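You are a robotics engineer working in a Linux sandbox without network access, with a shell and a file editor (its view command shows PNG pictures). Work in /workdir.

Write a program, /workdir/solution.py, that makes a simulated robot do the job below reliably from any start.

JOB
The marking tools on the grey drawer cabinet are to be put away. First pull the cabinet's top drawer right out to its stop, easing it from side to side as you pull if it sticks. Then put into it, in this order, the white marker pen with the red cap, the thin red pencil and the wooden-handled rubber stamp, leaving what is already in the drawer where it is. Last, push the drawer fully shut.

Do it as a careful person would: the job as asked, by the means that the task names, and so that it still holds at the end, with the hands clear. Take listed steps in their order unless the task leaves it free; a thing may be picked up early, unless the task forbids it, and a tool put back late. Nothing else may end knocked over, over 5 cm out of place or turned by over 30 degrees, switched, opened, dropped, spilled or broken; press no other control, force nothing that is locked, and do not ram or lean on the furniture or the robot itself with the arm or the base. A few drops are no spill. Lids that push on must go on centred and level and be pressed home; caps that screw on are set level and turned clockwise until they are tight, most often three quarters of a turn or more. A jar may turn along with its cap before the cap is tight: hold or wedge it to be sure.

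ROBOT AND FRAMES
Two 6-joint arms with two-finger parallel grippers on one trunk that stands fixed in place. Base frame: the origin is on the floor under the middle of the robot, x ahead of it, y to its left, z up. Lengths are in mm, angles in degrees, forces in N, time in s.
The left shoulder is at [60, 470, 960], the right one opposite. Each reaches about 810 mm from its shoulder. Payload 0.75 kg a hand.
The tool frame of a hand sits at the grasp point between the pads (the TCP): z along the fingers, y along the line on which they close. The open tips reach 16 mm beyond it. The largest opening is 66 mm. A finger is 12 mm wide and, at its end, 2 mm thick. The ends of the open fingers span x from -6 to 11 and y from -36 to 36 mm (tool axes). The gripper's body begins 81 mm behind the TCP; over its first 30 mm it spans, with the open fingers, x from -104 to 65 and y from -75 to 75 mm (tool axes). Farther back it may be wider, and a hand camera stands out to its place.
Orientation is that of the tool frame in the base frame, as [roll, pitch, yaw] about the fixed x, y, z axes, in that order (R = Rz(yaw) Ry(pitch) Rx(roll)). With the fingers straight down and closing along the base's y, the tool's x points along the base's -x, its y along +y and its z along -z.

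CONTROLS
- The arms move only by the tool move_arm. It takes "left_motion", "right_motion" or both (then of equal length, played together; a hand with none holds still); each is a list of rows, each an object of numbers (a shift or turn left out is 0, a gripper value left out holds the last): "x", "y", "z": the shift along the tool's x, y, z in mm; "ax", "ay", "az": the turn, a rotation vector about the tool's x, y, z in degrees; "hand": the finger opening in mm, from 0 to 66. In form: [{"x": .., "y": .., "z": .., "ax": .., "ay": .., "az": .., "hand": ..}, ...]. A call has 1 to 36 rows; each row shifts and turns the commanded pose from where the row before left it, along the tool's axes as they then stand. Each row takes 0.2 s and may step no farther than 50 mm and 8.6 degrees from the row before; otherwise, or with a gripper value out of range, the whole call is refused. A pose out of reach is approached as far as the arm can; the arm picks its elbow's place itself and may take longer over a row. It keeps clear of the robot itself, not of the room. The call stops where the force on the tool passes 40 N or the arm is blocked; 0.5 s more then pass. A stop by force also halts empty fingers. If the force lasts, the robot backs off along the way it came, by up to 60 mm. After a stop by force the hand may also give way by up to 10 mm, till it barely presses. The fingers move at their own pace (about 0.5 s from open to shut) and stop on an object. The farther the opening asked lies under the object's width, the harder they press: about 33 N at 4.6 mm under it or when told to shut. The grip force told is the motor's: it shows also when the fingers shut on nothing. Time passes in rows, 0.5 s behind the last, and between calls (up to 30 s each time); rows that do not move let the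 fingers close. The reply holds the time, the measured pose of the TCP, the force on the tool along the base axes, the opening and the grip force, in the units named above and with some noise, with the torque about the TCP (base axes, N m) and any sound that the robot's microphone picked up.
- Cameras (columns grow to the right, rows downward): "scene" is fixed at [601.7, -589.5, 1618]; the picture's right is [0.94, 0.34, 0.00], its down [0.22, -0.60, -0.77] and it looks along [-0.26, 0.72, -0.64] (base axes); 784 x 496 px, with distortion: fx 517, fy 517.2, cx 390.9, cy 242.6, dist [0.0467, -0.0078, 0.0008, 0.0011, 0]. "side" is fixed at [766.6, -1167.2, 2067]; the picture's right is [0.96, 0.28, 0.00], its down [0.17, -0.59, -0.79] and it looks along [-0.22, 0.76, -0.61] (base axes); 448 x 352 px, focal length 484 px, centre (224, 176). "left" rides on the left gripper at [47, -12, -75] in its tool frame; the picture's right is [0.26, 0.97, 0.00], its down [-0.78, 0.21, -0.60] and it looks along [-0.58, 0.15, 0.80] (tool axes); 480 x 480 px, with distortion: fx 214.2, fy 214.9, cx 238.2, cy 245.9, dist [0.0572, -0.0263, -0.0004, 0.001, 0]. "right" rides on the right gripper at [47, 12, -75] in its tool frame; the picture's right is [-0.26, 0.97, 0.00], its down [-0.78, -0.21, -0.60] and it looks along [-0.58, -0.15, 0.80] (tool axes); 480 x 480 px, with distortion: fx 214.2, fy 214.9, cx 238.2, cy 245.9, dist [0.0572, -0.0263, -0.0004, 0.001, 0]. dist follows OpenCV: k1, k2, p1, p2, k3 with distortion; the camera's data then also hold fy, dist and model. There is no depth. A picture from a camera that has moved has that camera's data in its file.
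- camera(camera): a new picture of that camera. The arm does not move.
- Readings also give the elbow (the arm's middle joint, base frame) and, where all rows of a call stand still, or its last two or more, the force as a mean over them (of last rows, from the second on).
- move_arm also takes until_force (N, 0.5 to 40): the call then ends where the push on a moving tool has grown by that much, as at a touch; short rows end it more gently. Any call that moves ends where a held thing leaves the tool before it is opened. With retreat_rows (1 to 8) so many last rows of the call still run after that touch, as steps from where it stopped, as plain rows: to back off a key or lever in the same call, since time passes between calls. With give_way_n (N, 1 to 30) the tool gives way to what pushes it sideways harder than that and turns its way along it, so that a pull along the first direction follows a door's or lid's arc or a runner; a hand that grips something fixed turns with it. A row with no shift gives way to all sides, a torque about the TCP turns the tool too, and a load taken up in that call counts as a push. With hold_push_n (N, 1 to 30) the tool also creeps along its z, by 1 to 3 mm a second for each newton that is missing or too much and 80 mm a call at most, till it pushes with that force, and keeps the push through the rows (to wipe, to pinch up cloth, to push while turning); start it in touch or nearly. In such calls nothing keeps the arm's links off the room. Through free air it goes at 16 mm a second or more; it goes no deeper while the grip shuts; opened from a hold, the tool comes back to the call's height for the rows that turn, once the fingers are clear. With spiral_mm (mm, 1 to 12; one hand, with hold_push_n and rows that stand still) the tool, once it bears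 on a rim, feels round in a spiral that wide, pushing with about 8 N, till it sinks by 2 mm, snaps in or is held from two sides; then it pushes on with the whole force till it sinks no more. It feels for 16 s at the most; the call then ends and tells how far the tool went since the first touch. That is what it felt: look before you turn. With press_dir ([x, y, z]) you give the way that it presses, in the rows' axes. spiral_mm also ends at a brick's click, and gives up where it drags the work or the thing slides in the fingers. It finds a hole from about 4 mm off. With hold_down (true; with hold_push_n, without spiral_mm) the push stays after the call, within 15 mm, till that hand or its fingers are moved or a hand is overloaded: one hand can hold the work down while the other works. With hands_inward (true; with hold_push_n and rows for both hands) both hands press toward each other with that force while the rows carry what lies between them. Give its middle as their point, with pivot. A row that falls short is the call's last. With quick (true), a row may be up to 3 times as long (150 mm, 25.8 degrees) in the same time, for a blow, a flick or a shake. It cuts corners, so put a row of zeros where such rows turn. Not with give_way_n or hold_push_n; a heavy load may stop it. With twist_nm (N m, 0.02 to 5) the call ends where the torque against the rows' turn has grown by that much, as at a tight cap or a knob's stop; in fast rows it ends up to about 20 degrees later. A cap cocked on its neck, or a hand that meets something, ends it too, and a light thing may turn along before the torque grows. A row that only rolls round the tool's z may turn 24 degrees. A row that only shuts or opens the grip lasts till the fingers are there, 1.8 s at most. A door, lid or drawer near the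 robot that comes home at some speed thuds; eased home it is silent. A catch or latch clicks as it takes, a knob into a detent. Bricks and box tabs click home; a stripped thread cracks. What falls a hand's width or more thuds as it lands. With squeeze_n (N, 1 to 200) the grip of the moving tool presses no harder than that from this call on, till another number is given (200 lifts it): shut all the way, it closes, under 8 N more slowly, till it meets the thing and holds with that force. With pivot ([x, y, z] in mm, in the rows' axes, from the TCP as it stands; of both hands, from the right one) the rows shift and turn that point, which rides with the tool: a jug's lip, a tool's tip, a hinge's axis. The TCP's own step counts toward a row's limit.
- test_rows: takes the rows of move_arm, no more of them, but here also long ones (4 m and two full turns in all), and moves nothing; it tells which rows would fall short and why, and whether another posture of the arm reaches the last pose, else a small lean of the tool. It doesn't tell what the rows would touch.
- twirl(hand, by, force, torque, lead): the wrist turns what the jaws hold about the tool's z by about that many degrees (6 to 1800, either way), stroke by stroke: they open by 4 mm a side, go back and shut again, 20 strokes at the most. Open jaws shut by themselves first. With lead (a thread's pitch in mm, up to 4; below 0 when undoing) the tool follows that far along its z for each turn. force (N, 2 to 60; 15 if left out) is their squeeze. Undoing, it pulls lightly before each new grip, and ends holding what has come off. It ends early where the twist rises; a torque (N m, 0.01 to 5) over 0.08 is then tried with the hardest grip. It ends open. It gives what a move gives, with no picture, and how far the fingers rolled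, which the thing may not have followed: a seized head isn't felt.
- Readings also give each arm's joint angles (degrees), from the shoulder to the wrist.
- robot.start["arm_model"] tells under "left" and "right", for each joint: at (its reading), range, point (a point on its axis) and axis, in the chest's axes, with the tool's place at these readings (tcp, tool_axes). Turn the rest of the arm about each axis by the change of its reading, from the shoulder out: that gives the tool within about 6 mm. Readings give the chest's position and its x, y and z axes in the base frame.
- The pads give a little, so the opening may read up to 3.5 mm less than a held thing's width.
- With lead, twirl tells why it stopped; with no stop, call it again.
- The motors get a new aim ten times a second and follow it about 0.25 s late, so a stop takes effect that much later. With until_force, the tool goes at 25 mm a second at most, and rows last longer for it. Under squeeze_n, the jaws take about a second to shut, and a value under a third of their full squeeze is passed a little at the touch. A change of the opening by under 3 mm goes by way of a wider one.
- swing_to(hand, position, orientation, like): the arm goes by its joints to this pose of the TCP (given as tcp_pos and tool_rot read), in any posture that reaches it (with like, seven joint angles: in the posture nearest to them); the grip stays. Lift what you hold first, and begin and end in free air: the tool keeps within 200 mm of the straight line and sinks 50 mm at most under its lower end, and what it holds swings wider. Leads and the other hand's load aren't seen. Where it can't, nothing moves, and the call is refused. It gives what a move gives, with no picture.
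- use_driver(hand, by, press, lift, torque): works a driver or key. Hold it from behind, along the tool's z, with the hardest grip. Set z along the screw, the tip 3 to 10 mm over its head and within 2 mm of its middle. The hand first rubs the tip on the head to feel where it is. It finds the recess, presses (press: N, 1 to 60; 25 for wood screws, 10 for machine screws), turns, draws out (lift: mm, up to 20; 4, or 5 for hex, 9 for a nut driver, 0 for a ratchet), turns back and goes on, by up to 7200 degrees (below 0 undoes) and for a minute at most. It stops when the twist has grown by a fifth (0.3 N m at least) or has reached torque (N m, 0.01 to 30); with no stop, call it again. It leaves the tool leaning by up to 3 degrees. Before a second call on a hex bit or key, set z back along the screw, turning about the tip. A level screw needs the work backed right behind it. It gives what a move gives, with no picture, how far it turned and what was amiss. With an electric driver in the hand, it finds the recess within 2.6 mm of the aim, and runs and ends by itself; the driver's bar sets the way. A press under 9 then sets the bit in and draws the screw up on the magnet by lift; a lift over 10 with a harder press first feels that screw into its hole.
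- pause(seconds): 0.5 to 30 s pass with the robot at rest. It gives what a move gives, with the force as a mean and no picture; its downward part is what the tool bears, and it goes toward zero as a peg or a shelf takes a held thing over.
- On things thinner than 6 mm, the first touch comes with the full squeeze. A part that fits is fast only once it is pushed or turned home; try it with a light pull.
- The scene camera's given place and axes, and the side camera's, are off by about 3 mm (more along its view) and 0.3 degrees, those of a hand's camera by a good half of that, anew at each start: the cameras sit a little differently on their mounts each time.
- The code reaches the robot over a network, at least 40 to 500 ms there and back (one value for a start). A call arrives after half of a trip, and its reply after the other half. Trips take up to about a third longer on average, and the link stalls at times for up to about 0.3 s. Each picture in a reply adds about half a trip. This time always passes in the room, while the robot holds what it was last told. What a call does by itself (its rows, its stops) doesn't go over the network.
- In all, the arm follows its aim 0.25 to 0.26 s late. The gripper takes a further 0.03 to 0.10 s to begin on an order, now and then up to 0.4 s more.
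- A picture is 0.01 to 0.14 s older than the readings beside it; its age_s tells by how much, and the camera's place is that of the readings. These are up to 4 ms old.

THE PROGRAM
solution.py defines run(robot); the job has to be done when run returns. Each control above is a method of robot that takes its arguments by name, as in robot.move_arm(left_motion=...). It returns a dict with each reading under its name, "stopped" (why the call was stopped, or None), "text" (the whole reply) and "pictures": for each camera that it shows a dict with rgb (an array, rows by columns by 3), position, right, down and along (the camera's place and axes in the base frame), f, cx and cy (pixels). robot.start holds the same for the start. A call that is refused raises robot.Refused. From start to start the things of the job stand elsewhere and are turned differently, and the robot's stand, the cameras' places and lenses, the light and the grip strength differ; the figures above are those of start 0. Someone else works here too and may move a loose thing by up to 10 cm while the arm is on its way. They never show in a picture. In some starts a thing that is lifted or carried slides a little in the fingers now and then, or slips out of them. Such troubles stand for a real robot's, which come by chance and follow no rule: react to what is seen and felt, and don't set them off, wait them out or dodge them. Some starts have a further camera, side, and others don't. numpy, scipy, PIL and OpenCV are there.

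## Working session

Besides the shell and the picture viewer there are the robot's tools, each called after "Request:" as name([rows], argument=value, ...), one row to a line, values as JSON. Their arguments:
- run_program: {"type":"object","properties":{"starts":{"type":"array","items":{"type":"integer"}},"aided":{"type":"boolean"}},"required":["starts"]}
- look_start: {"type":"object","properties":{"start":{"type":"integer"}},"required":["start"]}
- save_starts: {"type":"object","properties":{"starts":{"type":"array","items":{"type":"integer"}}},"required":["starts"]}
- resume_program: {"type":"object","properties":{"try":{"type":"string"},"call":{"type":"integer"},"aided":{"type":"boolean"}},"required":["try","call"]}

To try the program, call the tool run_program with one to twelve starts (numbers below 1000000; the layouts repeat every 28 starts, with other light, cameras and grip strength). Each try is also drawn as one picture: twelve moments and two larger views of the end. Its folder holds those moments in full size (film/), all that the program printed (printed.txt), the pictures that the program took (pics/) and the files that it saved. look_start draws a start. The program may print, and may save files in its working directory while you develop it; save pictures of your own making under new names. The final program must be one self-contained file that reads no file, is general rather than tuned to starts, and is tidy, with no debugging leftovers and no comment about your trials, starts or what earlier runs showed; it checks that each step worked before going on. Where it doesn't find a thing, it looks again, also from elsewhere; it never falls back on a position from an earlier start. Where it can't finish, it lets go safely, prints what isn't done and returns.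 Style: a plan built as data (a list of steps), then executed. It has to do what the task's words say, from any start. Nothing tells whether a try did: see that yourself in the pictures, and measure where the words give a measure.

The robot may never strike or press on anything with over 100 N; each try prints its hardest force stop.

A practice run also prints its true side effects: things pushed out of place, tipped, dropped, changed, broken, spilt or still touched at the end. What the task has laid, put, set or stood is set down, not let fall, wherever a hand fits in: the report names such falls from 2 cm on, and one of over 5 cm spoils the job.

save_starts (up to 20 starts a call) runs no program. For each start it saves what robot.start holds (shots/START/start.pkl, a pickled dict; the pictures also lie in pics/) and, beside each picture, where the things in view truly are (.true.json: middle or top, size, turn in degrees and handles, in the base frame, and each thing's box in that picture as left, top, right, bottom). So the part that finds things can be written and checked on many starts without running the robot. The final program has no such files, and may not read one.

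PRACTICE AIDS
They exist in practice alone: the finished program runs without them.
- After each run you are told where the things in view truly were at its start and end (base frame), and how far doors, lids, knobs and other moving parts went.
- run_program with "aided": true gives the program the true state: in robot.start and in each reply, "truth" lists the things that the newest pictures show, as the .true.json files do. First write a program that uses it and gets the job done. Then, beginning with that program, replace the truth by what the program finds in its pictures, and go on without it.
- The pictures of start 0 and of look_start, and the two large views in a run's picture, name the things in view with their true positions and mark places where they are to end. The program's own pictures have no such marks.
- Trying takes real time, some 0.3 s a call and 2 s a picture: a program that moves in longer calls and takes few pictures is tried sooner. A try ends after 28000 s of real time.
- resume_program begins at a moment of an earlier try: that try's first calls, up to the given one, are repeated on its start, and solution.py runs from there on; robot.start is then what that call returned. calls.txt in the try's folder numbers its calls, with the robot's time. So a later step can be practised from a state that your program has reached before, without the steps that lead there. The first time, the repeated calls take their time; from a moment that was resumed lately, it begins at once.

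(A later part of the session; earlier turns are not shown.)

```bash
cd /workdir; cat src/g_tools.py
```

```text
# ---------------------------------------------------------------- moving the tools

HOVER, NEAR = 90.0, 34.0        # heights above its goal from which the hand looks


def tool_grips(shape):
    """Ways to pinch a tool, in its own axes, and how awkward each is."""
    if shape.upright:
        yaw, lean = options(range(0, 360, 15), range(-60, 61, 10))
        return pinch(np.outer(0 * yaw - 3, UP), heading(yaw), 0 * yaw, lean, 0 * yaw + 1), np.abs(lean) / 12
    shift, tilt, lean, flip = options(shape.shifts, (0, -8, 8, -16, 16), range(-50, 51, 10), (1, -1))
    grips = pinch(np.outer(shift, [1, 0, 0]), heading(0 * shift), tilt, lean, flip)
    lowest = grips.place(finger_points(shape.opening))[..., 2].min(1) + shape.height
    back = lowest / grips.R[:, 2, 2]
    awkward = np.abs(shift) / 14 + np.abs(lean) / 15 + np.abs(tilt) * 4 / shape.height
    deep_enough = back < TIP + 0.5
    return grips.backed(back[:, None])[deep_enough], awkward[deep_enough]


def raised(grasp, height):
    """The pose drawn back along its fingers till it is so much higher."""
    return grasp.backed(-height / grasp.R[..., 2, 2, None])


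def rising_above(boxes, level):
    return [box for box in boxes if box.frame.p[2] + box.half[2] > level + 1]


def resting_places(room, name, shape, surface):
    """Poses of a tool on bare parts of a surface, and their merit: clear of all, yet leaving room for more."""
    spots = surface.cells[::5, ::5].reshape(-1, 3) + UP * (shape.height - 1)
    spot, yaw = options(range(len(spots)), range(0, 360, 15))
    rests = Pose(spots[spot.astype(int)], turn(np.outer(yaw, UP)) @ room.cabinet.R)
    outline = shape.outline()
    outline = outline[outline[:, 2] == shape.low[2]]
    if not shape.upright:
        outline = np.vstack([outline, np.outer([-1, 1], [0, shape.opening / 2 + 4, 0])])
    others = [tool for other, tool in [*room.tools.items(), *room.berths.items()] if other != name]
    spare = surface.spare(rests.place(outline), others)
    gap = spare.min(1)
    return rests[gap > 3], (1.4 * np.minimum(gap, 14) - 0.3 * spare.mean(1))[gap > 3]


def plan_place(room, hand, name, held, surface, rests, start):
    """The best pose of the hand to rest the held tool in, and its score (None if there is none)."""
    (rests, merit), rolls = rests, (0,) if held.shape.upright else (0, -10, 10, -18, 18)
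    rest, roll = options(range(len(merit)), rolls)
    rest = rest.astype(int)
    poses = rests[rest] @ Pose(np.zeros(3), turn(np.outer(roll, [1, 0, 0]))) @ held.pose.inverse()
    slack = np.minimum(hand.slack(poses), hand.slack(lifted(poses, surface)))
    askew = np.degrees(np.arcsin(np.abs(poses.R[:, 2, 1])))
    score = merit[rest] + 0.7 * np.minimum(slack, 12) - askew / 3 - hand.effort(hand.arm.angles(poses), start) / 200
    solids = rising_above(room.solids(hand, name), surface.level)
    beside = [box for box in solids if box not in surface.boxes]
    best = (None, -np.inf)
    order = np.argsort(-score)
    order = order[(slack > -5)[order] & (askew < 19)[order]]
    for batch in np.split(order, range(400, len(order), 400)):
        if len(batch) == 0 or score[batch[0]] + 22 < best[1]:
            break
        gap = np.minimum(clearance(poses[batch].place(finger_points(held.shape.opening)), beside, 25) + 6,
                         hand.arm.clearance(hand.arm.angles(poses[batch]), GRIPPER_BODY, solids))
        total = np.where(gap > 9, score[batch] + np.minimum(gap, 22), -np.inf)
        if total.max() > best[1]:
            best = (poses[batch[np.argmax(total)]], total.max())
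    return best


def lifted(pose, surface):
    """The pose above a surface where what the hand holds clears the cabinet's top or, far out, the drawer's rim."""
    level = np.interp(surface.frame.local(pose.p)[..., 1], (-190, -110), (RIM + 10, TOP + 30))
    return pose.shifted(np.multiply.outer(level - surface.level, UP))


def plan_grasp(room, hand, name):
    """The hand's pose for a grip that is easy to get to and that lets the tool be set down in the drawer,
    and the tool as it would rest there."""
    tool = room.tools[name]
    grips, awkward = tool_grips(tool.shape)
    poses = tool.pose @ grips
    slack = np.minimum(hand.slack(poses), hand.slack(raised(poses, HOVER)) + 3)
    poses, slack, awkward = poses[slack > -8], slack[slack > -8], awkward[slack > -8]
    solids = room.solids(hand, name)
    beside, gap = rising_above(solids, room.surface_under(tool).level), np.full(len(slack), np.inf)
    for way in (raised(poses, height) for height in (0, 30, 60, HOVER)):
        gap = np.minimum.reduce([gap, clearance(way.place(finger_points(tool.shape.opening)), beside),
                                 hand.arm.clearance(hand.arm.angles(way), GRIPPER_BODY, [*solids, tool.box()]) - 6])
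    angles = hand.arm.angles(poses)
    score = np.minimum(gap, 16) + 0.6 * np.minimum(slack, 12) - awkward - hand.effort(angles) / 200
    order = np.argsort(-score)
    order = order[gap[order] > 2]
    best_of_each_lean = order[np.sort(np.unique(np.rint(poses.R[order, 2, 0] * 10), return_index=True)[1])][:9]
    rests, plans = resting_places(room, name, tool.shape, room.floor), []
    for k in (*best_of_each_lean, *order[::len(order) // 70 + 1]):
        if plans and k not in best_of_each_lean:
            break
        held = replace(tool, pose=poses[k].inverse() @ tool.pose)
        place, merit = plan_place(room, hand, name, held, room.floor, rests, angles[k])
        if place:
            plans.append((score[k] + merit, k, replace(tool, pose=place @ held.pose)))
    if not plans:
        raise NoRoom(f"no way to grip the {name} and set it down")
    total, k, berth = max(plans, key=lambda plan: plan[0])
    note("grasp", name, tool.pose.local(poses[k].p), poses[k].R[:, 2], "gap", gap[k], "slack", slack[k], "awk", awkward[k], total)  #DEV
    return poses[k], berth


def keep_places(room, *names):
    """Keep places free for tools that go in later, as far as they can be found."""
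    for name in names:
        if name in room.tools:
            with suppress(NoRoom):
                room.berths[name] = plan_grasp(room, room.picker, name)[1]


def aim_at(room, hand, name, grasp):
    """Look at the tool again. Returns the grasp put right, or None if the tool has moved or doesn't show."""
    before = room.tools[name]
    if name not in room.look(hand):
        room.tools.pop(name, None)
        return None
    after = room.tools[name]
    shift = after.pose.p - before.pose.p
    yaw = 0 if after.shape.upright else (turn_vector(after.pose.R @ before.pose.R.T)[2] + 90) % 180 - 90
    note("   aim", shift, yaw)  #DEV
    if after.shape is not before.shape or np.linalg.norm(shift) > 22 or abs(yaw) > 12:
        return None
    return nudged(grasp, np.r_[shift, UP * yaw], before.pose.p)


def pick_up(room, hand, name):
    """Close in on a tool, looking again on the way; grip it, check the grip and lift it."""
    shape = room.locate(name).shape
    grasp = plan_grasp(room, hand, name)[0]
    hand.opening = shape.opening
    room.go(hand, raised(grasp, HOVER))
    for height in (NEAR + 6 * shape.upright, 20):
        grasp = aim_at(room, hand, name, grasp)
        if grasp is None:
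            raise Trouble(f"the {name} isn't where it was")
        hand.settle(raised(grasp, height), 2)
    if shape.upright:
        hand.line(grasp, 6)
        hand.settle(grasp, 3)
    else:
        above = hand.touch_down(grasp)
        if above > 10:
            raise Trouble(f"the fingers met something above the {name}")
        hand.error[2] -= above
        hand.measured = (hand.error, hand.angles)
    hand.set_opening(0)
    if not max(0.65 * shape.width - 2, 2.5) < hand.width < shape.width + 4:
        hand.set_opening(shape.opening)
        raise Trouble(f"the fingers missed the {name}")
    tool = room.tools.pop(name)
    tool.pose = grasp.inverse() @ tool.pose
    room.held, hand.load = (name, tool), tool.pose.place(shape.outline())
    hand.line(raised(hand.pose, 30), 8)


def check_load(room, hand):
    """Raise Trouble if the tool has left the fingers."""
    name, tool = room.held
    if hand.width < 0.35 * tool.shape.width:
        room.held, hand.load = None, np.zeros((0, 3))
        raise Trouble(f"the {name} slipped from the fingers")


def set_down(room, hand, surface):
    """Rest the held tool on a surface. Returns the surface that it lies on afterwards."""
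    check_load(room, hand)
    name, tool = room.held
    rests = resting_places(room, name, tool.shape, surface)
    place = plan_place(room, hand, name, tool, surface, rests, hand.angles)[0]
    if place is None:
        raise NoRoom(f"no room for the {name}")
    note("place", room.cabinet.local((place @ tool.pose).p), place.R[:, 2], turn_vector((room.cabinet.inverse() @ place @ tool.pose).R), "slack", hand.arm.slack(place))  #DEV
    room.go(hand, lifted(place, surface))
    for height in (NEAR + 6, 22):
        check_load(room, hand)
        hand.look(room.cabinet, room.out)
        hand.settle(place.shifted(UP * height), 4)
    check_load(room, hand)
    hand.touch_down(place)
    check_load(room, hand)
    hand.set_opening(tool.shape.opening)
    tool.pose = place @ tool.pose
    room.tools[name], room.held, hand.load = tool, None, np.zeros((0, 3))
    hand.line(hand.pose.shifted(UP * 30), 8)
    hand.line(lifted(place, surface), 20)
    if name not in room.look(hand):
        room.tools.pop(name, None)
    try:
        return room.surface_under(room.locate(name))
    except Lost:
        print(f"the {name} was felt to come to rest, but doesn't show there")
        room.tools[name] = tool
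        return surface


def withdraw(room, hand):
    """After a mishap: see whether the hand still holds its tool, and get it into free air."""
    hand.set_opening(hand.opening)
    if room.held:
        try:
            check_load(room, hand)
        except Trouble as trouble:
            print(trouble)
    rise = TOP + (50 if room.held else HOVER + TIP) - hand.pose.p[2]
    if rise > 10:
        ways = [hand.pose.shifted(UP * rise), raised(hand.pose, rise)]
        ease = [min(hand.slack(way), 0) + clearance(way.place(hand.outline()), room.solids(hand)) for way in ways]
        hand.line(ways[np.argmax(ease)], 12)


def make_room(room, hand, name):
    """Give up a place that was kept free; failing that, start afresh with the tool and look at everything again."""
    if room.berths:
        room.berths.popitem()
        return
    if room.held:
        set_down(room, hand, room.top)
    room.tools.pop(name, None)
    for surface in room.surfaces:
        room.survey(surface, looks=2)


def put_away(room, name):
    """Pick a tool up and set it down in the drawer; after a miss or a slip, find it and try again."""
    hand, is_cramped = room.picker, False
    room.berths.pop(name, None)
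    for _ in range(12):
        try:
            if is_cramped:
                make_room(room, hand, name)
            if not room.held:
                pick_up(room, hand, name)
            if set_down(room, hand, room.floor) is room.floor:
                return
            is_cramped = False
        except Lost:
            raise
        except Trouble as trouble:
            print(trouble)
            is_cramped = isinstance(trouble, NoRoom)
            if is_cramped and name in room.tools and room.surface_under(room.tools[name]) is room.floor:
                print(f"the {name} lies in the drawer already and is left there")
                return
            withdraw(room, hand)
    raise Trouble(f"the {name} couldn't be put into the drawer")


def clear_hands(room):
    """Set down what is still held and take both hands back."""
    for surface in room.surfaces * 2:
        if room.held:
            try:
                set_down(room, room.picker, surface)
            except Trouble:
                withdraw(room, room.picker)
    if room.held:
        print(f"the {room.held[0]} is still held: no safe place was found for it")
    room.park()


# ---------------------------------------------------------------- the job

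PLAN = [
    ("find the cabinet", find_cabinet, ()),
    ("pull the top drawer out to its stop", open_drawer, ()),
    ("look at the top and into the drawer", take_stock, ()),
    ("share out the room in the drawer", keep_places, ("stamp", "pencil")),
    ("put the marker pen into the drawer", put_away, ("marker",)),
    ("put the pencil into the drawer", put_away, ("pencil",)),
    ("put the rubber stamp into the drawer", put_away, ("stamp",)),
    ("push the drawer shut", shut_drawer, ()),
]


def run(robot):
    room = Room(robot)
    for number, (title, step, arguments) in enumerate(PLAN):
        try:
            step(room, *arguments)
            print(f"done: {title}")
        except Exception as trouble:
            print(f"stopped: {trouble}")
            print("not done: " + "; ".join(title for title, _, _ in PLAN[number:]))
            break
    try:
        clear_hands(room)
    except Exception as trouble:
        print(f"the hands aren't back at rest: {trouble}")
```

```bash
cd /workdir; cat src/e_room.py
```

```text
# ---------------------------------------------------------------- what is known of the room

STAND = Box((-250, -640, 780), (200, 640, 835))


class Room:
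    """The robot, the cabinet and the things on it and in it, as far as they have been seen."""

    def __init__(self, robot):
        self.robot = robot
        self.hands = [Hand(robot, "left"), Hand(robot, "right")]
        self.cameras = {name: None for name in ("scene", "side") if name in robot.start["pictures"]}
        self.cabinet, self.out = None, 0.0
        self.top = self.floor = None
        self.tools = {}         # sightings, by name
        self.berths = {}        # places in the drawer that are kept free for tools still to come
        self.held = None        # name of the tool in the hand, and its sighting in tool axes

    @property
    def pull(self):
        return -self.cabinet.R[:, 1]

    @property
    def surfaces(self):
        return [surface for surface in (self.top, self.floor) if surface]

    @property
    def picker(self):
        """The hand that is nearer to the cabinet's top."""
        return min(self.hands, key=lambda hand: np.linalg.norm(hand.arm.shoulder - self.top.cells.mean((0, 1))))

    def surface_under(self, tool):
        return self.top if tool.pose.p[2] > TOP else self.floor

    def fixtures(self, out, but=None):
        """All that stands in the room with the drawer so far out, but for one thing."""
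        if self.cabinet is None:
            return [STAND]
        boxes = cabinet_solids(self.cabinet, out) + [
            STAND, Box((-2000, DEPTH + 5, 0), (2000, DEPTH + 500, 2500), self.cabinet),
            Box((-62, -47, 0), (62, 0, BOW_HEIGHT - DRAWER_PITCH + 8), self.cabinet)]
        if but != "handle":
            boxes.append(Box((-62, -47 - out, BOW_HEIGHT - 8), (62, -out, BOW_HEIGHT + 8), self.cabinet))
        boxes += [tool.box(2) for name, tool in self.tools.items() if name != but]
        return boxes + [box for surface in self.surfaces for box in surface.boxes]

    def solids(self, hand, but=None):
        """All that this hand must keep clear of."""
        others = [box for other in self.hands if other is not hand for box in other.arm.boxes(other.pose)]
        return self.fixtures(self.out, but) + others

    def hazard(self, places):
        """How bad it would be to lose a tool there: high up, or near the edge of the cabinet or its drawer."""
        x, y, z = np.moveaxis(self.cabinet.local(places), -1, 0)
        inside = np.minimum(np.where(y > 0, HALF_WIDTH, INSIDE_HALF) - np.abs(x), y + self.out)
        return np.maximum(z - self.held[1].shape.height - TOP - 40, 0) / 40 + np.maximum(70 - inside, 0) / 20

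    def go(self, hand, target):
        """Take a hand to the target: slower and lower if it carries a tool."""
        manner = dict(pace=22, toll=self.hazard) if len(hand.load) else {}
        if not hand.travel(target, self.solids(hand), **manner):
            raise Trouble(f"the {hand.side} arm was stopped on its way")

    def park(self, but=None):
        for hand in self.hands:
            if hand is not but and np.linalg.norm(hand.pose.p - hand.rest.p) > 40:
                self.go(hand, hand.rest)

    def fixed_view(self, name, picture=None):
        """A picture from a fixed camera, with the arms masked out."""
        view = View(picture or self.robot.camera(camera=name)["pictures"][name])
        view.pose = self.cameras[name] or view.pose
        cube = block((-26, -26, -26), (26, 26, 26))
        for hand in self.hands:
            links = hand.arm.forward(hand.arm.angles(hand.pose))[1]
            for start, end in ((hand.arm.shoulder, links[5]), (links[5], links[-1])):
                view.cover(np.vstack([start + cube, end + cube]))
            view.cover(hand.pose.place(hand.outline()))
        return view

    def scan(self, view, is_aligned=True):
        """Bring the tools and the clutter up to date from a view. Returns the names of the tools seen."""
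        solids, seen = cabinet_solids(self.cabinet, self.out), set()
        for surface in self.surfaces:
            visible = surface.visible(view, solids)
            if visible.mean() < 0.04:
                continue
            evidence = colour_evidence(view, surface.grey(view, visible))
            for name in SHAPES:
                known = self.tools.get(name)
                if (self.held and self.held[0] == name) or (known and self.surface_under(known) is not surface):
                    continue
                tool = self.sight(view, evidence, name, surface)
                if tool and tool is not known:
                    self.tools[name] = tool
                    seen.add(name)
                elif known and not tool and is_aligned and view.pivot is not None and self.shows(view, known) > 0.8:
                    del self.tools[name]
            if is_aligned:
                surface.update(view, visible, self.tools.values())
                if surface.unseen < 0.12:
                    surface.box_clutter()
        note_scan(self, view)  #DEV
        return seen

    def sight(self, view, evidence, name, surface):
        """The best sighting of a tool: where it was, if the view bears that out, or where it shows clearly."""
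        known, bar, again = self.tools.get(name), 0.35, []
        found = [tool for shape in SHAPES[name] for tool in find_shape(view, evidence, shape, surface)]
        if known and self.shows(view, known) > 0.1:
            slid = [tool.pose.shifted(tool.pose.R[:, 0] * tool.pose.local(known.pose.p)[0])
                    for tool in found if tool.shape is known.shape and tool.seen < 0.95]
            again = found + [fit_shape(view, evidence, known.shape, pose) for pose in (known.pose, *slid)]
            again = [tool for tool in again if tool.shape is known.shape and tool.quality > 0.3
                     and np.linalg.norm(tool.pose.p - known.pose.p) < 20]
        if known and self.shows(view, known) < 0.8:
            bar = 0.65
        note_found(self, name, found + again, known)  #DEV
        found = [tool for tool in found if tool.quality > bar and self.shows(view, tool) > 0.55]
        best = max(found + again, key=lambda tool: tool.quality + tool.merit + 0.5 * (tool in again), default=None)
        return known if best and self.shows(view, best) < 0.3 else best

    def shows(self, view, tool):
        """The share of a tool that neither the robot nor the cabinet hides."""
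        points = tool.pose.place(probes(tool.shape)[0])
        free = view.sample(view.seen, view.project(points)) > 0
        for solid in cabinet_solids(self.cabinet, self.out):
            free &= ~solid.hides(view.pose.p, points)
        return free.mean()

    def look(self, hand):
        view, fit = hand.look(self.cabinet, self.out)
        return self.scan(view, fit is not None)

    def vantage(self, hand, points, used):
        """A free pose, away from those used, from which the hand's camera sees many of the points."""
        x, y, z, yaw, pitch = options(*[range(-200, 201, 50)] * 2, (120, 170, 230), range(0, 360, 30), (0, 20, 40))
        R = turn(np.outer(yaw, UP)) @ turn(np.outer(pitch, [0, 1, 0])) @ hand.rest.R
        poses = Pose(np.column_stack([x, y, z + TOP]) + points.mean(0) * [1, 1, 0], R)
        poses = poses[hand.arm.slack(poses) > 6]
        local = poses.inverse().place(points)
        hand.lens.seen = np.pad(np.ones_like(hand.lens.seen)[15:-25, 15:-15], ((15, 25), (15, 15)))
        for finger in np.split(finger_points(WIDE_OPEN), 2):
            hand.lens.cover(finger, 12)
        sees = hand.lens.sample(hand.lens.seen, hand.lens.project(local)) > 0
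        eyes = (poses @ hand.lens.pose).p
        for solid in cabinet_solids(self.cabinet, self.out):
            sees &= ~solid.hides(eyes[:, None], points)
        angles = hand.arm.angles(poses)
        score = (sees * np.minimum(330 / np.linalg.norm(local, axis=-1), 1) ** 2).mean(1) - hand.effort(angles) / 6000
        for pose in used:
            score -= 0.5 * (np.linalg.norm(poses.p - pose.p, axis=1) < 80)
        best = np.argsort(-score)[:150]
        best = best[hand.arm.clearance(angles[best], hand.outline(), self.solids(hand)) > 30]
        if len(best) == 0:
            raise Trouble("no place to look from")
        return poses[best[0]], sees[best[0]]

    def survey(self, surface, is_enough=lambda: False, looks=4):
        """Look the surface over with the hand's camera, from one place after another, till it is enough."""
        hand, used = self.picker, []
        everywhere = points = surface.cells[4::16, 4::16].reshape(-1, 3)
        while not is_enough() and len(used) < looks:
            self.park(but=hand)
            if not self.held:
                hand.opening = WIDE_OPEN
            pose, sees = self.vantage(hand, points, used)
            self.go(hand, pose)
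            self.look(hand)
            used.append(pose)
            points = points[~sees] if (~sees).sum() > 3 else everywhere
        return is_enough()

    def locate(self, name):
        """Where a tool is; if that isn't known, it is looked for on the cabinet and in the drawer."""
        def is_found():
            return name in self.tools

        for _ in range(2):
            for camera in self.cameras:
                if not is_found():
                    self.scan(self.fixed_view(camera))
            if any(self.survey(surface, is_found, 3) for surface in self.surfaces):
                return self.tools[name]
            self.park()
        raise Lost(f"the {name} is nowhere to be seen")


def find_cabinet(room):
    """Find the cabinet, if need be with the hands turned other ways, and take stock of its top."""
    pictures = room.robot.start["pictures"]
    for yaw in (0, 50, -50, None):
        fixed = {name: room.fixed_view(name, pictures.get(name)) for name in room.cameras}
        views = [*fixed.values(), *(hand.view(pictures.get(hand.side)) for hand in room.hands)]
        cabinet, merit = locate_cabinet(views, np.array([hand.arm.shoulder for hand in room.hands]))
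        if merit > 25:
            break
        if yaw is None:
            raise Trouble("the cabinet is nowhere to be seen")
        pictures = {}
        for hand in room.hands:
            room.go(hand, Pose(hand.rest.p, turn(UP * yaw) @ turn([0, -15, 0]) @ hand.rest.R))
    room.cabinet = cabinet
    room.top = Surface(cabinet, TOP, (-HALF_WIDTH, 0), (HALF_WIDTH, DEPTH), [(PANEL + 8, 12)] * 2, 80, 0.014)
    note_cabinet(room, merit)  #DEV
    for name, view in reversed(fixed.items()):
        if align(view, cabinet, 0, view.pose.p, (5, 5, 5, 0.4, 0.4, 0.4, 1)).is_good:
            room.cameras[name] = view.pose
            room.scan(view)
    room.survey(room.top, lambda: room.top.unseen < 0.12 and len(room.tools) == len(SHAPES))
    room.top.box_clutter()
```

```bash
cd /workdir; cat src/d_hand.py; sed -n 1,130p src/b_view.py
```

```text
# ---------------------------------------------------------------- a hand

STICTION = np.array([0.22, 1.0, 0.55, 0.22, 0.3, 0.25])     # degrees by which a joint trails its aim


class Hand:
    """One arm. It takes and tells true poses: its readings with the error its camera last measured."""

    def __init__(self, robot, side):
        self.robot, self.side, self.readings = robot, side, robot.start
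        self.arm = Linkage(robot.start["arm_model"][side], np.array(robot.start["chest position"], float))
        self.aim, self.aim_is_sure = self.read, False
        self.sag, self.lean = np.zeros(6), np.zeros(6)      # of each joint's aim; which way friction acts
        self.error = np.zeros(6)                            # shift and turn from the read pose to the true one
        self.measured = (self.error, self.angles + 90)      # the last error measured, and the joint angles then
        self.opening = WIDE_OPEN
        self.load = np.zeros((0, 3))        # outline of what it carries, in tool axes
        self.lens = View(robot.start["pictures"].get(side) or self.picture())
        self.lens.pose = self.read.inverse() @ self.lens.pose
        self.rest = Pose(self.arm.shoulder + [230, 0, 200], tool_axes(-UP, np.array([0.0, 1, 0])))

    def reading(self, name):
        return np.array(self.readings[f"{self.side}_{name}"], float)

    @property
    def read(self):
        return Pose(self.reading("tcp_pos"), Rotation.from_euler("xyz", self.reading("tool_rot"), True).as_matrix())

    @property
    def angles(self):
        return self.arm.angles(self.read)

    @property
    def pose(self):
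        return nudged(self.read, self.error, self.read.p)

    @property
    def width(self):
        return float(self.reading("gripper_width"))

    def as_read(self, poses):
        """What the readings would be at these true poses."""
        return Pose(poses.p - self.error[:3], turn(-self.error[3:]) @ poses.R)

    def slack(self, poses):
        return self.arm.slack(self.as_read(poses))

    def outline(self):
        return np.vstack([GRIPPER_BODY, finger_points(max(self.opening, self.width)), self.load])

    def effort(self, angles, start=None):
        """Roughly how far the hand sweeps on its way to these joint angles."""
        return np.linalg.norm((angles - (self.angles if start is None else start)) * JOINT_LEVER, axis=-1)

    def play(self, path, **options):
        """Lead the aim through these poses. False if the robot stopped on the way."""
        for first in range(0, len(path), 36):
            rows, aims = [], [self.aim, *path[first:first + 36]]
            for before, after in zip(aims, aims[1:]):
                step = before.inverse() @ after
                values = [*step.p, *turn_vector(step.R), self.opening]
                rows.append(dict(zip(("x", "y", "z", "ax", "ay", "az", "hand"), map(float, values))))
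            try:
                self.readings = self.robot.move_arm(**{f"{self.side}_motion": rows}, **options)
            except self.robot.Refused as refusal:
                raise Trouble(f"a move of the {self.side} arm was refused: {refusal}") from refusal
            self.aim, text = aims[-1], self.readings["text"]
            note_move(self, len(rows), options)  #DEV
            if "on the row's line" in text:
                last = aims[min(int(re.search(r"stopped in row (\d+)", text)[1]), len(rows)) - 1:][:2]
                along = unit(last[1].p - last[0].p + 1e-9)
                self.aim = last[1].shifted(along * (along @ (self.read.p - last[1].p)))
            elif self.readings["stopped"] or "out of reach" in text:
                self.aim = self.read
            else:
                continue
            self.aim_is_sure = False
            self.lean = np.clip((self.arm.angles(self.aim) - self.angles - self.sag) / STICTION, -1, 1)
            return False
        return True

    def confirm_aim(self):
        """Rows count from the commanded pose, which no reading tells: in free air, command it outright."""
        if not self.aim_is_sure:
            with suppress(self.robot.Refused):
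                self.readings = self.robot.swing_to(
                    hand=self.side, position=self.aim.p.tolist(), like=self.reading("joint angles").tolist(),
                    orientation=Rotation.from_matrix(self.aim.R).as_euler("xyz", True).tolist())
                self.aim_is_sure = True
                note_move(self, 0, {})  #DEV

    @property
    def at_ease(self):
        """The aim under which the hand presses on nothing where it is."""
        return self.arm.forward(self.angles + self.sag)[0]

    def follow(self, angles, pace, touching=False, **options):
        """Take the joints through these angles, aiming ahead of them by what friction holds back."""
        aims = [self.arm.angles(self.aim)]
        for before, after in zip(angles, angles[1:]):
            self.lean = np.clip(self.lean + (after - before) / 0.06, -1, 1)
            aims.append(after + self.sag + self.lean * STICTION)
        aims = np.array(aims)
        poses = self.arm.forward(aims)[0]
        turns = np.linalg.norm(turn_vector(inverse(poses.R[:-1]) @ poses.R[1:]), axis=1)
        steps = np.linalg.norm(np.diff(poses.p, axis=0), axis=1)
        paces = np.r_[max(pace, 10), np.full(len(steps) - 1, pace)]
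        rows = np.cumsum(np.r_[0, np.maximum(steps / paces, turns / 6.5) + 1e-6])
        ticks = np.linspace(0, rows[-1], int(rows[-1]) + 2)[1:]
        poses = self.arm.forward(np.column_stack([np.interp(ticks, rows, q) for q in aims.T]))[0]
        free = self.play([poses[k] for k in range(len(ticks))], **options)
        if free and not touching:
            self.sag = np.clip(self.sag + 0.7 * (angles[-1] - self.angles), -3.5, 3.5)
        return free

    def line(self, target, pace=20, **options):
        """Go straight from where the hand is to the target, by so many mm a row."""
        start, goal = self.read, self.as_read(target)
        t = np.linspace(0, 1, int(np.linalg.norm(goal.p - start.p) / 2) + 6)[:, None]
        path = Pose(start.p + t * (goal.p - start.p), turn(t * turn_vector(goal.R @ start.R.T)) @ start.R)
        angles = np.unwrap(self.arm.angles(path), period=360, axis=0)
        angles[:, 2] = np.maximum(angles[:, 2], 9)
        return self.follow(angles, pace, **options)

    def settle(self, target, tolerance):
        """Go to the target, and correct till the hand is really there."""
        for _ in range(6):
            if np.linalg.norm(target.p - self.pose.p) < tolerance or not self.line(target):
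                break
        if np.linalg.norm(target.p - self.pose.p) > tolerance + 5:
            raise Trouble(f"the {self.side} hand can't get to its place")

    def travel(self, target, solids, pace=36, toll=None):
        """Go round the solids to the target. False if the robot stopped on the way."""
        self.confirm_aim()
        for manner in ((22, toll), (22, None), (12, None)):
            angles = self.arm.route(self.read, self.as_read(target), self.outline(), solids, *manner)
            if angles is not None:
                return self.follow(angles, pace)
        raise Trouble(f"no free way for the {self.side} arm")

    def touch_down(self, target):
        """Lower the hand to the target and on, in small steps, till it bears on something; then ease off.
        Returns how far above the target that was."""
        for depth in range(-5, 32, 4):
            before = self.pose.p[2] - target.p[2]
            free = self.line(target.shifted(-UP * depth), 6, touching=True)
            above = self.pose.p[2] - target.p[2]
            if not free or (depth > 0 and before - above < 1.5 and above + depth > 3):
                note("   touch", self.pose.p - target.p)  #DEV
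                self.play([self.at_ease])
                return above
        raise Trouble(f"the {self.side} hand felt nothing under it")

    def set_opening(self, opening, **options):
        self.opening = opening
        self.play([self.aim] * 2, **options)

    def picture(self):
        return self.robot.camera(camera=self.side)["pictures"][self.side]

    def view(self, picture=None):
        """A picture from the hand's camera, posed as the readings have it."""
        view = View(picture or self.picture())
        tool = view.pose @ self.lens.pose.inverse()
        view.pivot = tool.p
        for points in (*np.split(finger_points(self.width), 2), self.load):
            if len(points):
                view.cover(tool.place(points), 5)
        view.seen[-20:] = 0
        return view

    def look(self, cabinet, out, out_doubt=1.0, at_handle=False):
        """A view lined up with the cabinet. The hand learns its error from it."""
        view = self.view()
        error, angles = self.measured
        fresh = min(self.effort(angles) / 700, 1)
        expected = error * (1 - fresh ** 2)
        view.pose = start = nudged(view.pose, expected, view.pivot)
        prior = (0.3 + 0.7 * fresh) * np.r_[(12, 12, 8) if at_handle else (8, 8, 6), 2.8, 2.8, 2.8]
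        fit = align(view, cabinet, out, view.pivot + expected[:3], (*prior, out_doubt))
        note_look(self, view, fit, prior)  #DEV
        if not fit.is_good:
            view.pose, self.error = start, expected
            return view, None
        if at_handle:
            shift = cabinet.R[:, 0] * handle_offset(view, cabinet, out + fit.change[6] * (out > 10))
            note("   feet", shift)  #DEV
            view.pose, fit.change[:3] = view.pose.shifted(shift), fit.change[:3] + shift
        self.error = np.r_[expected[:3] + fit.change[:3], turn_vector(turn(fit.change[3:6]) @ turn(expected[3:]))]
        self.measured = (self.error, self.angles)
        return view, fit

# ---------------------------------------------------------------- pictures

class View:
    """A picture with its camera; `seen` marks the pixels that the robot itself doesn't cover."""

    def __init__(self, picture):
        self.rgb = np.asarray(picture["rgb"])
        u, _, vt = np.linalg.svd(np.column_stack([picture["right"], picture["down"], picture["along"]]))
        self.pose = Pose(np.array(picture["position"], float), u @ vt)
        self.lens = np.array([[picture["f"], 0, picture["cx"]],
                              [0, picture.get("fy", picture["f"]), picture["cy"]], [0, 0, 1.0]])
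        self.dist = np.array(picture.get("dist", np.zeros(5)), float)
        self.grey = np.log(self.rgb.astype(np.float32).mean(2) + 12)
        self.seen = np.ones(self.grey.shape, np.uint8)
        self.pivot = None       # the grasp point, if a hand carries the camera

    def project(self, points):
        c = self.pose.local(np.asarray(points, float))
        depth = np.maximum(c[..., 2], 1e-3)
        x, y = c[..., 0] / depth, c[..., 1] / depth
        k1, k2, p1, p2, k3 = self.dist
        r2 = np.minimum(x * x + y * y, 2.6)
        gain = 1 + r2 * (k1 + r2 * (k2 + r2 * k3))
        xc, yc = np.clip(x, -2, 2), np.clip(y, -2, 2)
        u = x * gain + 2 * p1 * xc * yc + p2 * (r2 + 2 * xc * xc)
        v = y * gain + 2 * p2 * xc * yc + p1 * (r2 + 2 * yc * yc)
        return np.stack([u, v], -1) * np.diag(self.lens)[:2] + self.lens[:2, 2]

    def on_level(self, pixels, height):
        """Where the rays through these pixels meet a level plane (NaN where they don't)."""
        flat = cv2.undistortPoints(np.asarray(pixels, float).reshape(-1, 1, 2), self.lens, self.dist)[:, 0]
        rays = np.column_stack([flat, np.ones(len(flat))]) @ self.pose.R.T
        reach = (height - self.pose.p[2]) / rays[:, 2]
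        return self.pose.p + rays * np.where(reach > 0, reach, np.nan)[:, None]

    @staticmethod
    def sample(image, pixels):
        return ndimage.map_coordinates(image, [pixels[..., 1], pixels[..., 0]], order=1)

    def warp(self, image, points):
        """The image as it falls on a two-dimensional grid of points."""
        pixels = np.clip(self.project(points), -1e4, 1e4).astype(np.float32)
        return cv2.remap(image, pixels[..., 0], pixels[..., 1], cv2.INTER_LINEAR)

    def cover(self, points, rim=3):
        hull = cv2.convexHull(np.clip(self.project(points), -3000, 3000).astype(np.int32))
        cv2.fillConvexPoly(self.seen, hull, 0)
        cv2.polylines(self.seen, [hull], True, 0, 2 * rim + 1)


def nudged(pose, change, pivot):
    """The pose shifted by change[:3] and turned by change[3:] about the pivot."""
    R = turn(change[3:])
    return Pose(pivot + R @ (pose.p - pivot) + change[:3], R @ pose.R)


# ---------------------------------------------------------------- matching the cabinet's edges

STEP, SEAM, CREASE = range(3)


@dataclass
class Edge:
    start: tuple
    end: tuple
    kind: int
    face: tuple = None      # it shows only from this side
    slides: bool = False    # it moves with the top drawer


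def cabinet_edges(out):
    """The edges that show with the top drawer pulled out by `out`, in cabinet axes."""
    w, inner, front, top = HALF_WIDTH, HALF_WIDTH - PANEL, (0, -1, 0), (0, 0, 1)
    edges = [Edge((-w, DEPTH, TOP), (w, DEPTH, TOP), STEP), Edge((-w, 0, TOP), (w, 0, TOP), CREASE)]
    is_shut = out < 3
    for s in (-1, 1):
        seam_top = TOP if is_shut else FRONT_TOP - DRAWER_PITCH
        edges += [Edge((s * w, 0, TOP), (s * w, DEPTH, TOP), CREASE),
                  Edge((s * inner, 0, TOP), (s * inner, DEPTH, TOP), SEAM, top),
                  Edge((s * w, 0, TOP), (s * w, 0, 30), CREASE),
                  Edge((s * (inner - 0.8), 0, seam_top), (s * (inner - 0.8), 0, 30), SEAM, front)]
    for k in range(0 if is_shut else 2, 5):
        z = FRONT_TOP - k * DRAWER_PITCH
        edges.append(Edge((-inner, 0, z), (inner, 0, z), SEAM, front))
    if is_shut:
        return edges
    x, high, low = inner - 2, FRONT_TOP - 2, FRONT_TOP - DRAWER_PITCH + 1
    w, near, far = INSIDE_HALF, FRONT_THICK - out, FRONT_THICK + INSIDE_DEPTH - out
    edges += [Edge((-inner, 0, TOP - PANEL), (inner, 0, TOP - PANEL), STEP, front),
              Edge((-x, near, high), (x, near, high), CREASE, top, True),
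              Edge((-x, -out, high), (x, -out, high), CREASE, None, True),
              Edge((-x, -out, low), (x, -out, low), STEP, front, True),
              Edge((-w, near, RIM), (w, near, RIM), STEP, (0, 1, 0), True),
              Edge((-w, far, FLOOR), (w, far, FLOOR), CREASE, top, True)]
    for s in (-1, 1):
        edges += [Edge((s * x, -out, high), (s * x, -out, low), CREASE, front, True),
                  Edge((s * (w + 1), near, RIM), (s * (w + 1), far, RIM), CREASE, top, True),
                  Edge((s * w, near, FLOOR), (s * w, far, FLOOR), CREASE, top, True)]
    return edges


def cabinet_solids(cabinet, out):
    """The cabinet's top and body, and the front, floor and sides of its top drawer."""
    drawer, x = cabinet.shifted(-out * cabinet.R[:, 1]), HALF_WIDTH - PANEL - 2
    low, far = FRONT_TOP - DRAWER_PITCH + 1, FRONT_THICK + INSIDE_DEPTH
    boxes = [Box((-HALF_WIDTH, 0, TOP - PANEL), (HALF_WIDTH, DEPTH, TOP), cabinet),
             Box((-HALF_WIDTH, 0, 0), (HALF_WIDTH, DEPTH, FLOOR), cabinet),
             Box((-x, 0, low), (x, FRONT_THICK, FRONT_TOP - 2), drawer),
             Box((-x, 0, low), (x, far, FLOOR), drawer),
             Box((-x, far, low), (x, far + 30, TOP), drawer)]
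    for s in (-1, 1):
        boxes += [Box((s * (x + 2), 0, 0), (s * HALF_WIDTH, DEPTH, TOP), cabinet),
                  Box((s * INSIDE_HALF, 0, low), (s * (INSIDE_HALF + 4), far, RIM), drawer)]
    return boxes


def edge_samples(view, cabinet, out, gap):
    """Visible points on the edges, about `gap` pixels apart: place, direction, kind, slides."""
    solids = cabinet_solids(cabinet, out)
    rows = [np.zeros((0, 8))]
    for edge in cabinet_edges(out):
        start, end = cabinet.place([edge.start, edge.end])
        length = np.linalg.norm(end - start)
        along = (end - start) / length
        points = start + np.outer(np.arange(5, length - 4, 1.5), along)
        pixels = view.project(points)
        visible = view.sample(view.seen, pixels) > 0
        for solid in solids:
            visible &= ~solid.hides(view.pose.p, points)
```

```bash
cd /workdir; sed -n 130,342p src/b_view.py; sed -n 1,110p src/c_things.py; cat dev/sub.py
```

```text
            visible &= ~solid.hides(view.pose.p, points)
        if edge.face is not None:
            visible &= unit(view.pose.p - points) @ (cabinet.R @ edge.face) > 0.17
        if visible.sum() < 2:
            continue
        steps = np.minimum(np.linalg.norm(np.diff(pixels[visible], axis=0), axis=1), gap)
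        points = points[visible][np.unique(np.r_[0, np.cumsum(steps)] // gap, return_index=True)[1]]
        rows.append(np.column_stack([points, np.tile([*along, edge.kind, edge.slides], (len(points), 1))]))
    rows = np.vstack(rows)
    return rows[:, :3], rows[:, 3:6], rows[:, 6].astype(int), rows[:, 7]


def edge_strength(view, points, along, kinds, reach):
    """For each edge point: its normal in the picture, and the edge's strength over the grain
    at every half pixel up to `reach` pixels to either side."""
    pixels = view.project(points)
    tangent = unit(view.project(points + along * 0.5) - pixels + 1e-9)
    normal = tangent[:, ::-1] * [1, -1]
    across = np.arange(-reach - 6, reach + 6.1, 0.5)
    at = (pixels[:, None, None] + across[:, None, None] * normal[:, None, None]
          + np.linspace(-4, 4, 7)[:, None] * tangent[:, None, None])
    profile = ndimage.gaussian_filter1d(view.sample(view.grey, at).mean(2), 1.0, axis=1)
    valid = ndimage.minimum_filter1d(view.sample(view.seen, at[:, :, 3]), 17, axis=1) > 0
    side = {k: np.roll(profile, -k, 1) for k in (-8, -5, -2, 2, 5, 8)}
    near, far = side[2] - side[-2], side[5] + side[8] - side[-5] - side[-8]
    step = np.where(near * far > 0, np.minimum(np.abs(near), 0.6 * np.abs(far)), 0)
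    seam = 1.5 * np.maximum(np.minimum(side[5], side[-5]) - profile, 0)
    ridge = 1.5 * np.maximum(profile - np.maximum(side[5], side[-5]), 0)
    strength = np.choose(kinds[:, None], [step, seam, np.maximum(step, ridge)]) * valid
    grain = max(np.median(np.abs(near)[valid]) if valid.any() else 1.0, 0.004)
    return normal, (strength / grain)[:, 12:-12]


def edge_motion(view, points, normal, pivot, slide):
    """Pixels that each edge point moves across its edge per unit of the camera's shift and turn
    and of the drawer's slide."""
    moves = [-e + 0 * points for e in np.eye(3)]
    moves += [-np.cross(np.radians(e), points - pivot) for e in np.eye(3)] + [slide]
    pixels = view.project(points)
    return np.column_stack([dot(view.project(points + 0.05 * m) - pixels, normal) / 0.05 for m in moves])


def search_alignment(strength, motion, now, prior, spread, rng):
    """Random search, from coarse to fine, for the change that lays most edges on strong ones."""
    reach = (strength.shape[1] - 1) / 4
    merit = strength ** 2 / (strength ** 2 + 25)
    merit -= 0.5 * merit.mean(1, keepdims=True)
    tries = now + rng.normal(size=(6000, len(now))) * prior * spread
    tries[0] = now
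    doubt = np.linalg.norm(motion * prior * spread, axis=1).mean()
    for blur in (b for b in (6, 4, 2.8, 2, 1.4, 1, 0.7) if b <= max(doubt / 2.5, 1)):
        soft = ndimage.gaussian_filter1d(ndimage.maximum_filter1d(merit, int(blur * 2) | 1, axis=1), blur * 1.5, axis=1)
        soft[:, [0, -1]] = 0
        scatter = np.linalg.inv(4 * motion.T @ motion / len(motion) / blur ** 2 + np.diag(12 / (prior * spread) ** 2))
        for _ in range(2):
            bins = np.clip(np.rint(((tries - now) @ motion.T + reach) * 2).astype(int), 0, soft.shape[1] - 1)
            score = soft[np.arange(len(soft)), bins].sum(1) - ((tries / prior) ** 2).sum(1)
            best = tries[np.argsort(-score)[:60]]
            noise = rng.normal(size=(1800, len(now))) @ np.linalg.cholesky(scatter).T
            tries = np.vstack([best, np.repeat(best, 30, 0) + noise])
    return best[0]


def nearest_peaks(strength, window):
    """Offset in pixels and height of the strength's peak next to each edge point."""
    offsets = np.arange(strength.shape[1]) / 2 - (strength.shape[1] - 1) / 4
    rows, last = np.arange(len(strength)), len(offsets) - 2
    k = np.argmax(strength * np.exp(-(offsets / window) ** 2 / 2), 1).clip(1, last)
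    k = (k - 1 + np.argmax([strength[rows, k + i] for i in (-1, 0, 1)], 0)).clip(1, last)
    a, b, c = (strength[rows, k + i] for i in (-1, 0, 1))
    return offsets[k] + 0.5 * np.clip(0.5 * (a - c) / np.minimum(a - 2 * b + c, -1e-6), -1, 1), b


@dataclass
class Fit:
    change: np.ndarray      # shift and turn of the camera about the pivot, slide of the drawer
    doubt: np.ndarray       # their covariance
    matched: int
    share: float
    drawer_share: float

    @property
    def is_good(self):
        return self.matched >= 25 and self.share > 0.3


def align(view, cabinet, out, pivot, prior):
    """Move the view's camera (and the drawer) till the cabinet's edges lie on the picture's."""
    prior, origin, change = np.array(prior, float), view.pose, np.zeros(7)
    rng = np.random.default_rng(0)
    for spread, window in ((1, 0), (0.25, 0), (0, 3), (0, 2.5), (0, 2), (0, 2)):
        view.pose = nudged(origin, change[:6], pivot)
        slid = out + change[6] if out > 10 else out
        points, along, kinds, slides = edge_samples(view, cabinet, slid, 9 if spread else 6)
        if len(points) < 12:
            view.pose = origin
            return Fit(np.zeros(7), np.diag(prior ** 2), 0, 0.0, 0.0)
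        normal, strength = edge_strength(view, points, along, kinds, int(8 + 36 * spread) if spread else 4)
        motion = edge_motion(view, points, normal, pivot, -np.outer(slides, cabinet.R[:, 1]))
        if spread:
            change = search_alignment(strength, motion, change, prior, spread, rng)
            continue
        offset, peak = nearest_peaks(strength, window)
        trust, step = peak ** 2 / (peak ** 2 + 25) * (peak > 2.5), np.zeros(7)
        for _ in range(4):
            weight = trust / (1 + ((offset - motion @ step) / (0.35 * window)) ** 2) ** 2 / 1.5 ** 2
            information = (motion.T * weight) @ motion + np.diag(prior ** -2)
            step = np.linalg.solve(information, motion.T @ (weight * offset) - change / prior ** 2)
        change = change + step
    view.pose = nudged(origin, change[:6], pivot)
    matched = (trust > 0.3) & (np.abs(offset - motion @ step) < 1.2)
    view.debug = (view.project(points), matched)  #DEV
    return Fit(change, np.linalg.inv(information), int(matched.sum()), matched.mean(),
               (matched * slides).sum() / max(slides.sum(), 10))


def handle_offset(view, cabinet, out):
    """How far along the cabinet's front the camera is from where the view has it; 0 if that doesn't show clearly.
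    Level edges don't tell this, but the handles' shiny feet stand out from the plain fronts round them."""
    detail = np.abs(cv2.GaussianBlur(view.grey, (0, 0), 0.7) - cv2.GaussianBlur(view.grey, (0, 0), 2))
    rough = cv2.GaussianBlur(detail, (0, 0), 1) ** 2
    rough /= rough + (4 * np.median(detail[view.seen > 0]) + 1e-3) ** 2
    drawer, x, radius, angle = options(range(4), (1 - BOW_HALF, BOW_HALF - 1), (7, 15), range(0, 360, 30))
    places = np.column_stack([0 * x, -out * (drawer == 0), -drawer * DRAWER_PITCH])
    rings = np.outer(x, [1, 0, 0]) + [0, -2, BOW_HEIGHT] + radius[:, None] * heading(angle)[:, [0, 2, 1]]
    bow = bow_point(BOW_HALF * np.sin(np.linspace(-1.55, 1.55, 60)))
    eye, points, on_foot = view.pose.p, cabinet.place(places + rings), radius < 10
    rays = unit(points - eye)
    past_bow = np.linalg.norm(np.cross(cabinet.place(places[:, None] + bow) - eye, rays[:, None]), axis=-1).min(1) > 7
    used = (on_foot | past_bow) & (rays @ cabinet.R[:, 1] > 0.25)
    for solid in cabinet_solids(cabinet, out):
        used &= ~solid.hides(eye, points)
    shifts = np.arange(-48.0, 49)
    pixels = view.project(points - np.outer(shifts, cabinet.R[:, 0])[:, None])
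    seen, values = view.sample(view.seen, pixels) * used, view.sample(rough, pixels)
    on, around = ((values * seen)[:, ring].sum(1) / (seen[:, ring].sum(1) + 6) for ring in (on_foot, ~on_foot))
    score = on - around
    best = shifts[np.argmax(score)]
    return best if score.max() > max(score[np.abs(shifts - best) > 9].max() + 0.1, 0.28) else 0.0


def cabinet_guesses(view, shoulders, count=4):
    """Likely poses of the cabinet, from straight lines that form its top and its drawer gaps."""
    contrast = np.clip((view.grey - np.log(20)) * 130, 0, 255).astype(np.uint8)
    lines = cv2.createLineSegmentDetector(quant=1.2).detect(contrast)[0]
    if lines is None:
        return []
    lines = lines.reshape(-1, 2, 2)
    long = np.linalg.norm(lines[:, 0] - lines[:, 1], axis=1) > 10
    lines = lines[long & (view.sample(view.seen, lines.mean(1)) > 0)]
    skew, thickness = (0.06, 2) if view.pivot is None else (0.13, 5)
    levels = [TOP] + [FRONT_TOP - k * DRAWER_PITCH for k in range(4)]
    ends = [np.nan_to_num(view.on_level(lines, z), nan=1e5).reshape(-1, 2, 3) for z in levels]
    cell, size = 6.0, 500
    wide, deep = round(HALF_WIDTH / cell), round(DEPTH / cell)
    x, y = np.meshgrid(*[(np.arange(size) - size // 2) * cell] * 2)
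    guesses = []
    for yaw in np.arange(0, 360, 2.5):
        R = turn(UP * yaw)

        def run(level, axis, length):
            local = ends[level] @ R
            d = np.abs(local[:, 1] - local[:, 0])
            aligned = (d[:, 1 - axis] < skew * d[:, axis] + 2) & (np.abs(local).max((1, 2)) < 3000)
            drawn = np.zeros((size, size), np.uint8)
            cells = np.rint(local[aligned, :, :2] / cell + size // 2).astype(np.int32)
            cv2.polylines(drawn, list(cells), False, 1, thickness)
            return cv2.blur(drawn.astype(np.float32), (length, 1) if axis == 0 else (1, length))

        across, sides = run(0, 0, 2 * wide), np.roll(run(0, 1, deep), -deep // 2, 0)
        score = across + np.roll(across, -deep, 0) + np.roll(sides, wide, 1) + np.roll(sides, -wide, 1)
        score += 0.4 * sum(run(level, 0, 2 * wide - 8) for level in range(1, 5)) * (y > view.pose.p @ R[:, 1])
        local = shoulders @ R
        score *= (y + DEPTH > local[:, 1].max() + 80) & (np.min([np.hypot(x - s[0], y - s[1]) for s in local], 0) < 900)
        best = np.unravel_index(np.argmax(score), score.shape)
        guesses.append((score[best], Pose(R @ [x[best], y[best], 0], R)))
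    chosen = []
    for _, pose in sorted(guesses, key=lambda guess: -guess[0]):
        if all(np.linalg.norm(pose.p - other.p) > 40 for other in chosen):
            chosen.append(pose)
    return chosen[:count]


def fit_cabinet(view, guess):
    """The upright cabinet near the guess that suits the view best, and how well it does."""
    origin = view.pose
    if view.pivot is None:
        fit = align(view, guess, 0, guess.place([(0, DEPTH / 2, TOP)])[0], (14, 14, 3, 0.3, 0.3, 2.2, 1))
    else:
        fit = align(view, guess, 0, view.pivot, (14, 14, 5, 2.5, 2.5, 3.5, 1))
    moved, view.pose = origin @ view.pose.inverse() @ guess, origin
    middle = moved.place([(0, DEPTH / 2, TOP)])[0]
    R = turn(UP * np.degrees(np.arctan2(moved.R[1, 0], moved.R[0, 0])))
    return Pose((middle - R[:, 1] * DEPTH / 2) * [1, 1, 0], R), fit


def locate_cabinet(views, shoulders):
    """The pose of the cabinet that all views agree on best, and the evidence for it."""
    best = (None, 0.0)
    for source in views:
        for guess in cabinet_guesses(source, shoulders):
            guess, fit = fit_cabinet(source, guess)
            if fit.share < 0.35 or (best[0] is not None and np.linalg.norm(guess.p - best[0].p) < 8):
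                continue
            fits = [fit_cabinet(view, guess) for view in views]
            merits = np.array([fit.matched * fit.share ** 2 for _, fit in fits])
            if merits.sum() > best[1]:
                weights = np.minimum(merits * [1 if view.pivot is None else 0.1 for view in views], 50) ** 3
                place = np.average([pose.p for pose, _ in fits], 0, weights)
                R = Rotation.from_matrix([pose.R for pose, _ in fits]).mean(weights).as_matrix()
                best = (Pose(place, R), merits.sum())
    return best


# ---------------------------------------------------------------- finding the tools

RED, WHITE, WOOD, WOOD_OR_LABEL = range(4)
COLOUR_WEIGHT = (1.0, 0.5, 1.0, 0.6)


def rod(start, end, radius):
    """A cylinder along x."""
    ring = radius * heading(np.arange(0, 360, 22.5))[:, [2, 0, 1]]
    return np.vstack([ring + [start, 0, 0], ring + [end, 0, 0]])


def ball(x, radius):
    return np.vstack([rod(x - radius * np.sin(a), x + radius * np.sin(a), radius * np.cos(a))
                      for a in np.radians([0, 22, 44, 66, 88])])


def block(low, high):
    return np.array(list(product(*zip(low, high))), float)


@dataclass(eq=False)
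class Shape:
    """A tool at rest. Its origin is where it is gripped; one that lies has its length along x."""
    parts: list             # convex parts as (points, colour); the first is the one to look for
    low: tuple              # corners of its bounding box
    high: tuple
    width: float            # between the fingers
    opening: float          # of the fingers on their way to it
    shifts: tuple = (0,)    # how far from the origin it may be gripped
    upright: bool = False

    @property
    def height(self):
        return -self.low[2]

    def box(self, pose, margin=0):
        return Box(np.subtract(self.low, margin), np.add(self.high, margin), pose)

    def outline(self):
        return box_frame(self.low, self.high, 12)


def stamp(R, showing):
    """The stamp's knob and neck, the wooden face of its block that shows, and the block with its label."""
    parts = [(ball(0, 14.6), WOOD), (rod(-38, -13, 7.5), WOOD), (showing, WOOD),
             (block((-59, -30, -15), (-40, 30, 15)), WOOD_OR_LABEL)]
    return [(points @ R.T, colour) for points, colour in parts]


SHAPES = {
    "marker": [Shape([(rod(20, 67, 9), RED), (rod(-59, 18, 8.5), WHITE), (rod(-67, -60, 8), RED)],
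                     (-68, -9, -9), (68, 9, 9), 17.5, 38, (0, -14, 14, -28, 28, -42, 42))],
    "pencil": [Shape([(rod(-69, 69, 3.8), RED)],
                     (-90, -4, -4), (90, 4, 4), 7.5, 28, (0, -15, 15, -30, 30, -45, 45, -58, 58))],
    "stamp": [Shape(stamp(turn([0, 0, 90]) @ turn([0, -90, 0]), block((-42, -29, -14), (-40, 29, 14))),
                    (-30, -15, -62), (30, 15, 15), 29, 60, upright=True),
              Shape(stamp(np.eye(3), block((-43, -29, -14), (-40, 29, 14))), (-62, -30, -15), (15, 30, 15), 29, 52)],
}


@dataclass(eq=False)
class Sighting:
    shape: Shape
    pose: Pose
    quality: float          # how well the seen part matches, 1 at best
    seen: float             # share of it that is in view

    @property
    def merit(self):
        return (self.quality + 0.15 * self.shape.upright) * np.sqrt(self.seen)

    def box(self, margin=0):
        return self.shape.box(self.pose, margin)


def colour_features(rgb):
    """Red over green, green over blue, and brightness, all as logarithms."""
    log = np.log(cv2.GaussianBlur(rgb.astype(np.float32), (0, 0), 0.6) + 8)
    return np.dstack([log[..., 0] - log[..., 1], log[..., 1] - log[..., 2], log.mean(2)])


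def colour_evidence(view, grey):
    """Each colour from -1 to 1 and 0 where unseen, given how plain grey shows."""
    a, b, light = np.moveaxis(colour_features(view.rgb) - grey, 2, 0)
    red = (a - 0.8 * np.maximum(b, 0) - 0.27) / 0.12
    white = np.minimum((light - 0.25) / 0.1, (0.2 - np.hypot(a, b)) / 0.06)
    wood = np.minimum.reduce([(b - 0.19) / 0.08, (a - 0.4 * b) / 0.04, -red, (light + 1.2) / 0.2])
    return (np.tanh([red, white, wood, np.maximum(np.maximum(wood, red), 0)]) * view.seen).astype(np.float32)


def silhouettes(view, shape, pose):
    return [cv2.convexHull(np.clip(view.project(pose.place(points)), -700, 1400).astype(np.float32))[:, 0]
            for points, _ in shape.parts]


def overlap(view, evidence, shape, pose):
    """Evidence summed over the tool's silhouette, the area of it that is seen, and its whole area."""
    hulls = silhouettes(view, shape, pose)
    corners = np.vstack(hulls)
    low = np.floor(corners.min(0) - 2).astype(int)
    size = np.ceil(corners.max(0) + 3).astype(int) - low
    fine = 3 if size.max() < 150 else 1
    window = (low + (size - 1) / 2).tolist()
    inside = cv2.getRectSubPix(np.pad(view.seen, 1), size.tolist(), [c + 1 for c in window])
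    eye = pose.local(view.pose.p)
    far_to_near = np.argsort([-np.linalg.norm(points.mean(0) - eye) for points, _ in shape.parts])
    total = seen = area = 0.0
    for colour in {colour for _, colour in shape.parts}:
def sub(f,a,b):
    f='/workdir/src/'+f; s=open(f).read(); assert s.count(a)==1,(f,a,s.count(a)); open(f,'w').write(s.replace(a,b))
def between(f,a,b,new):
    f='/workdir/src/'+f; s=open(f).read(); i=s.index(a); j=s.index(b,i) if b else len(s); open(f,'w').write(s[:i]+new+s[j:])
```

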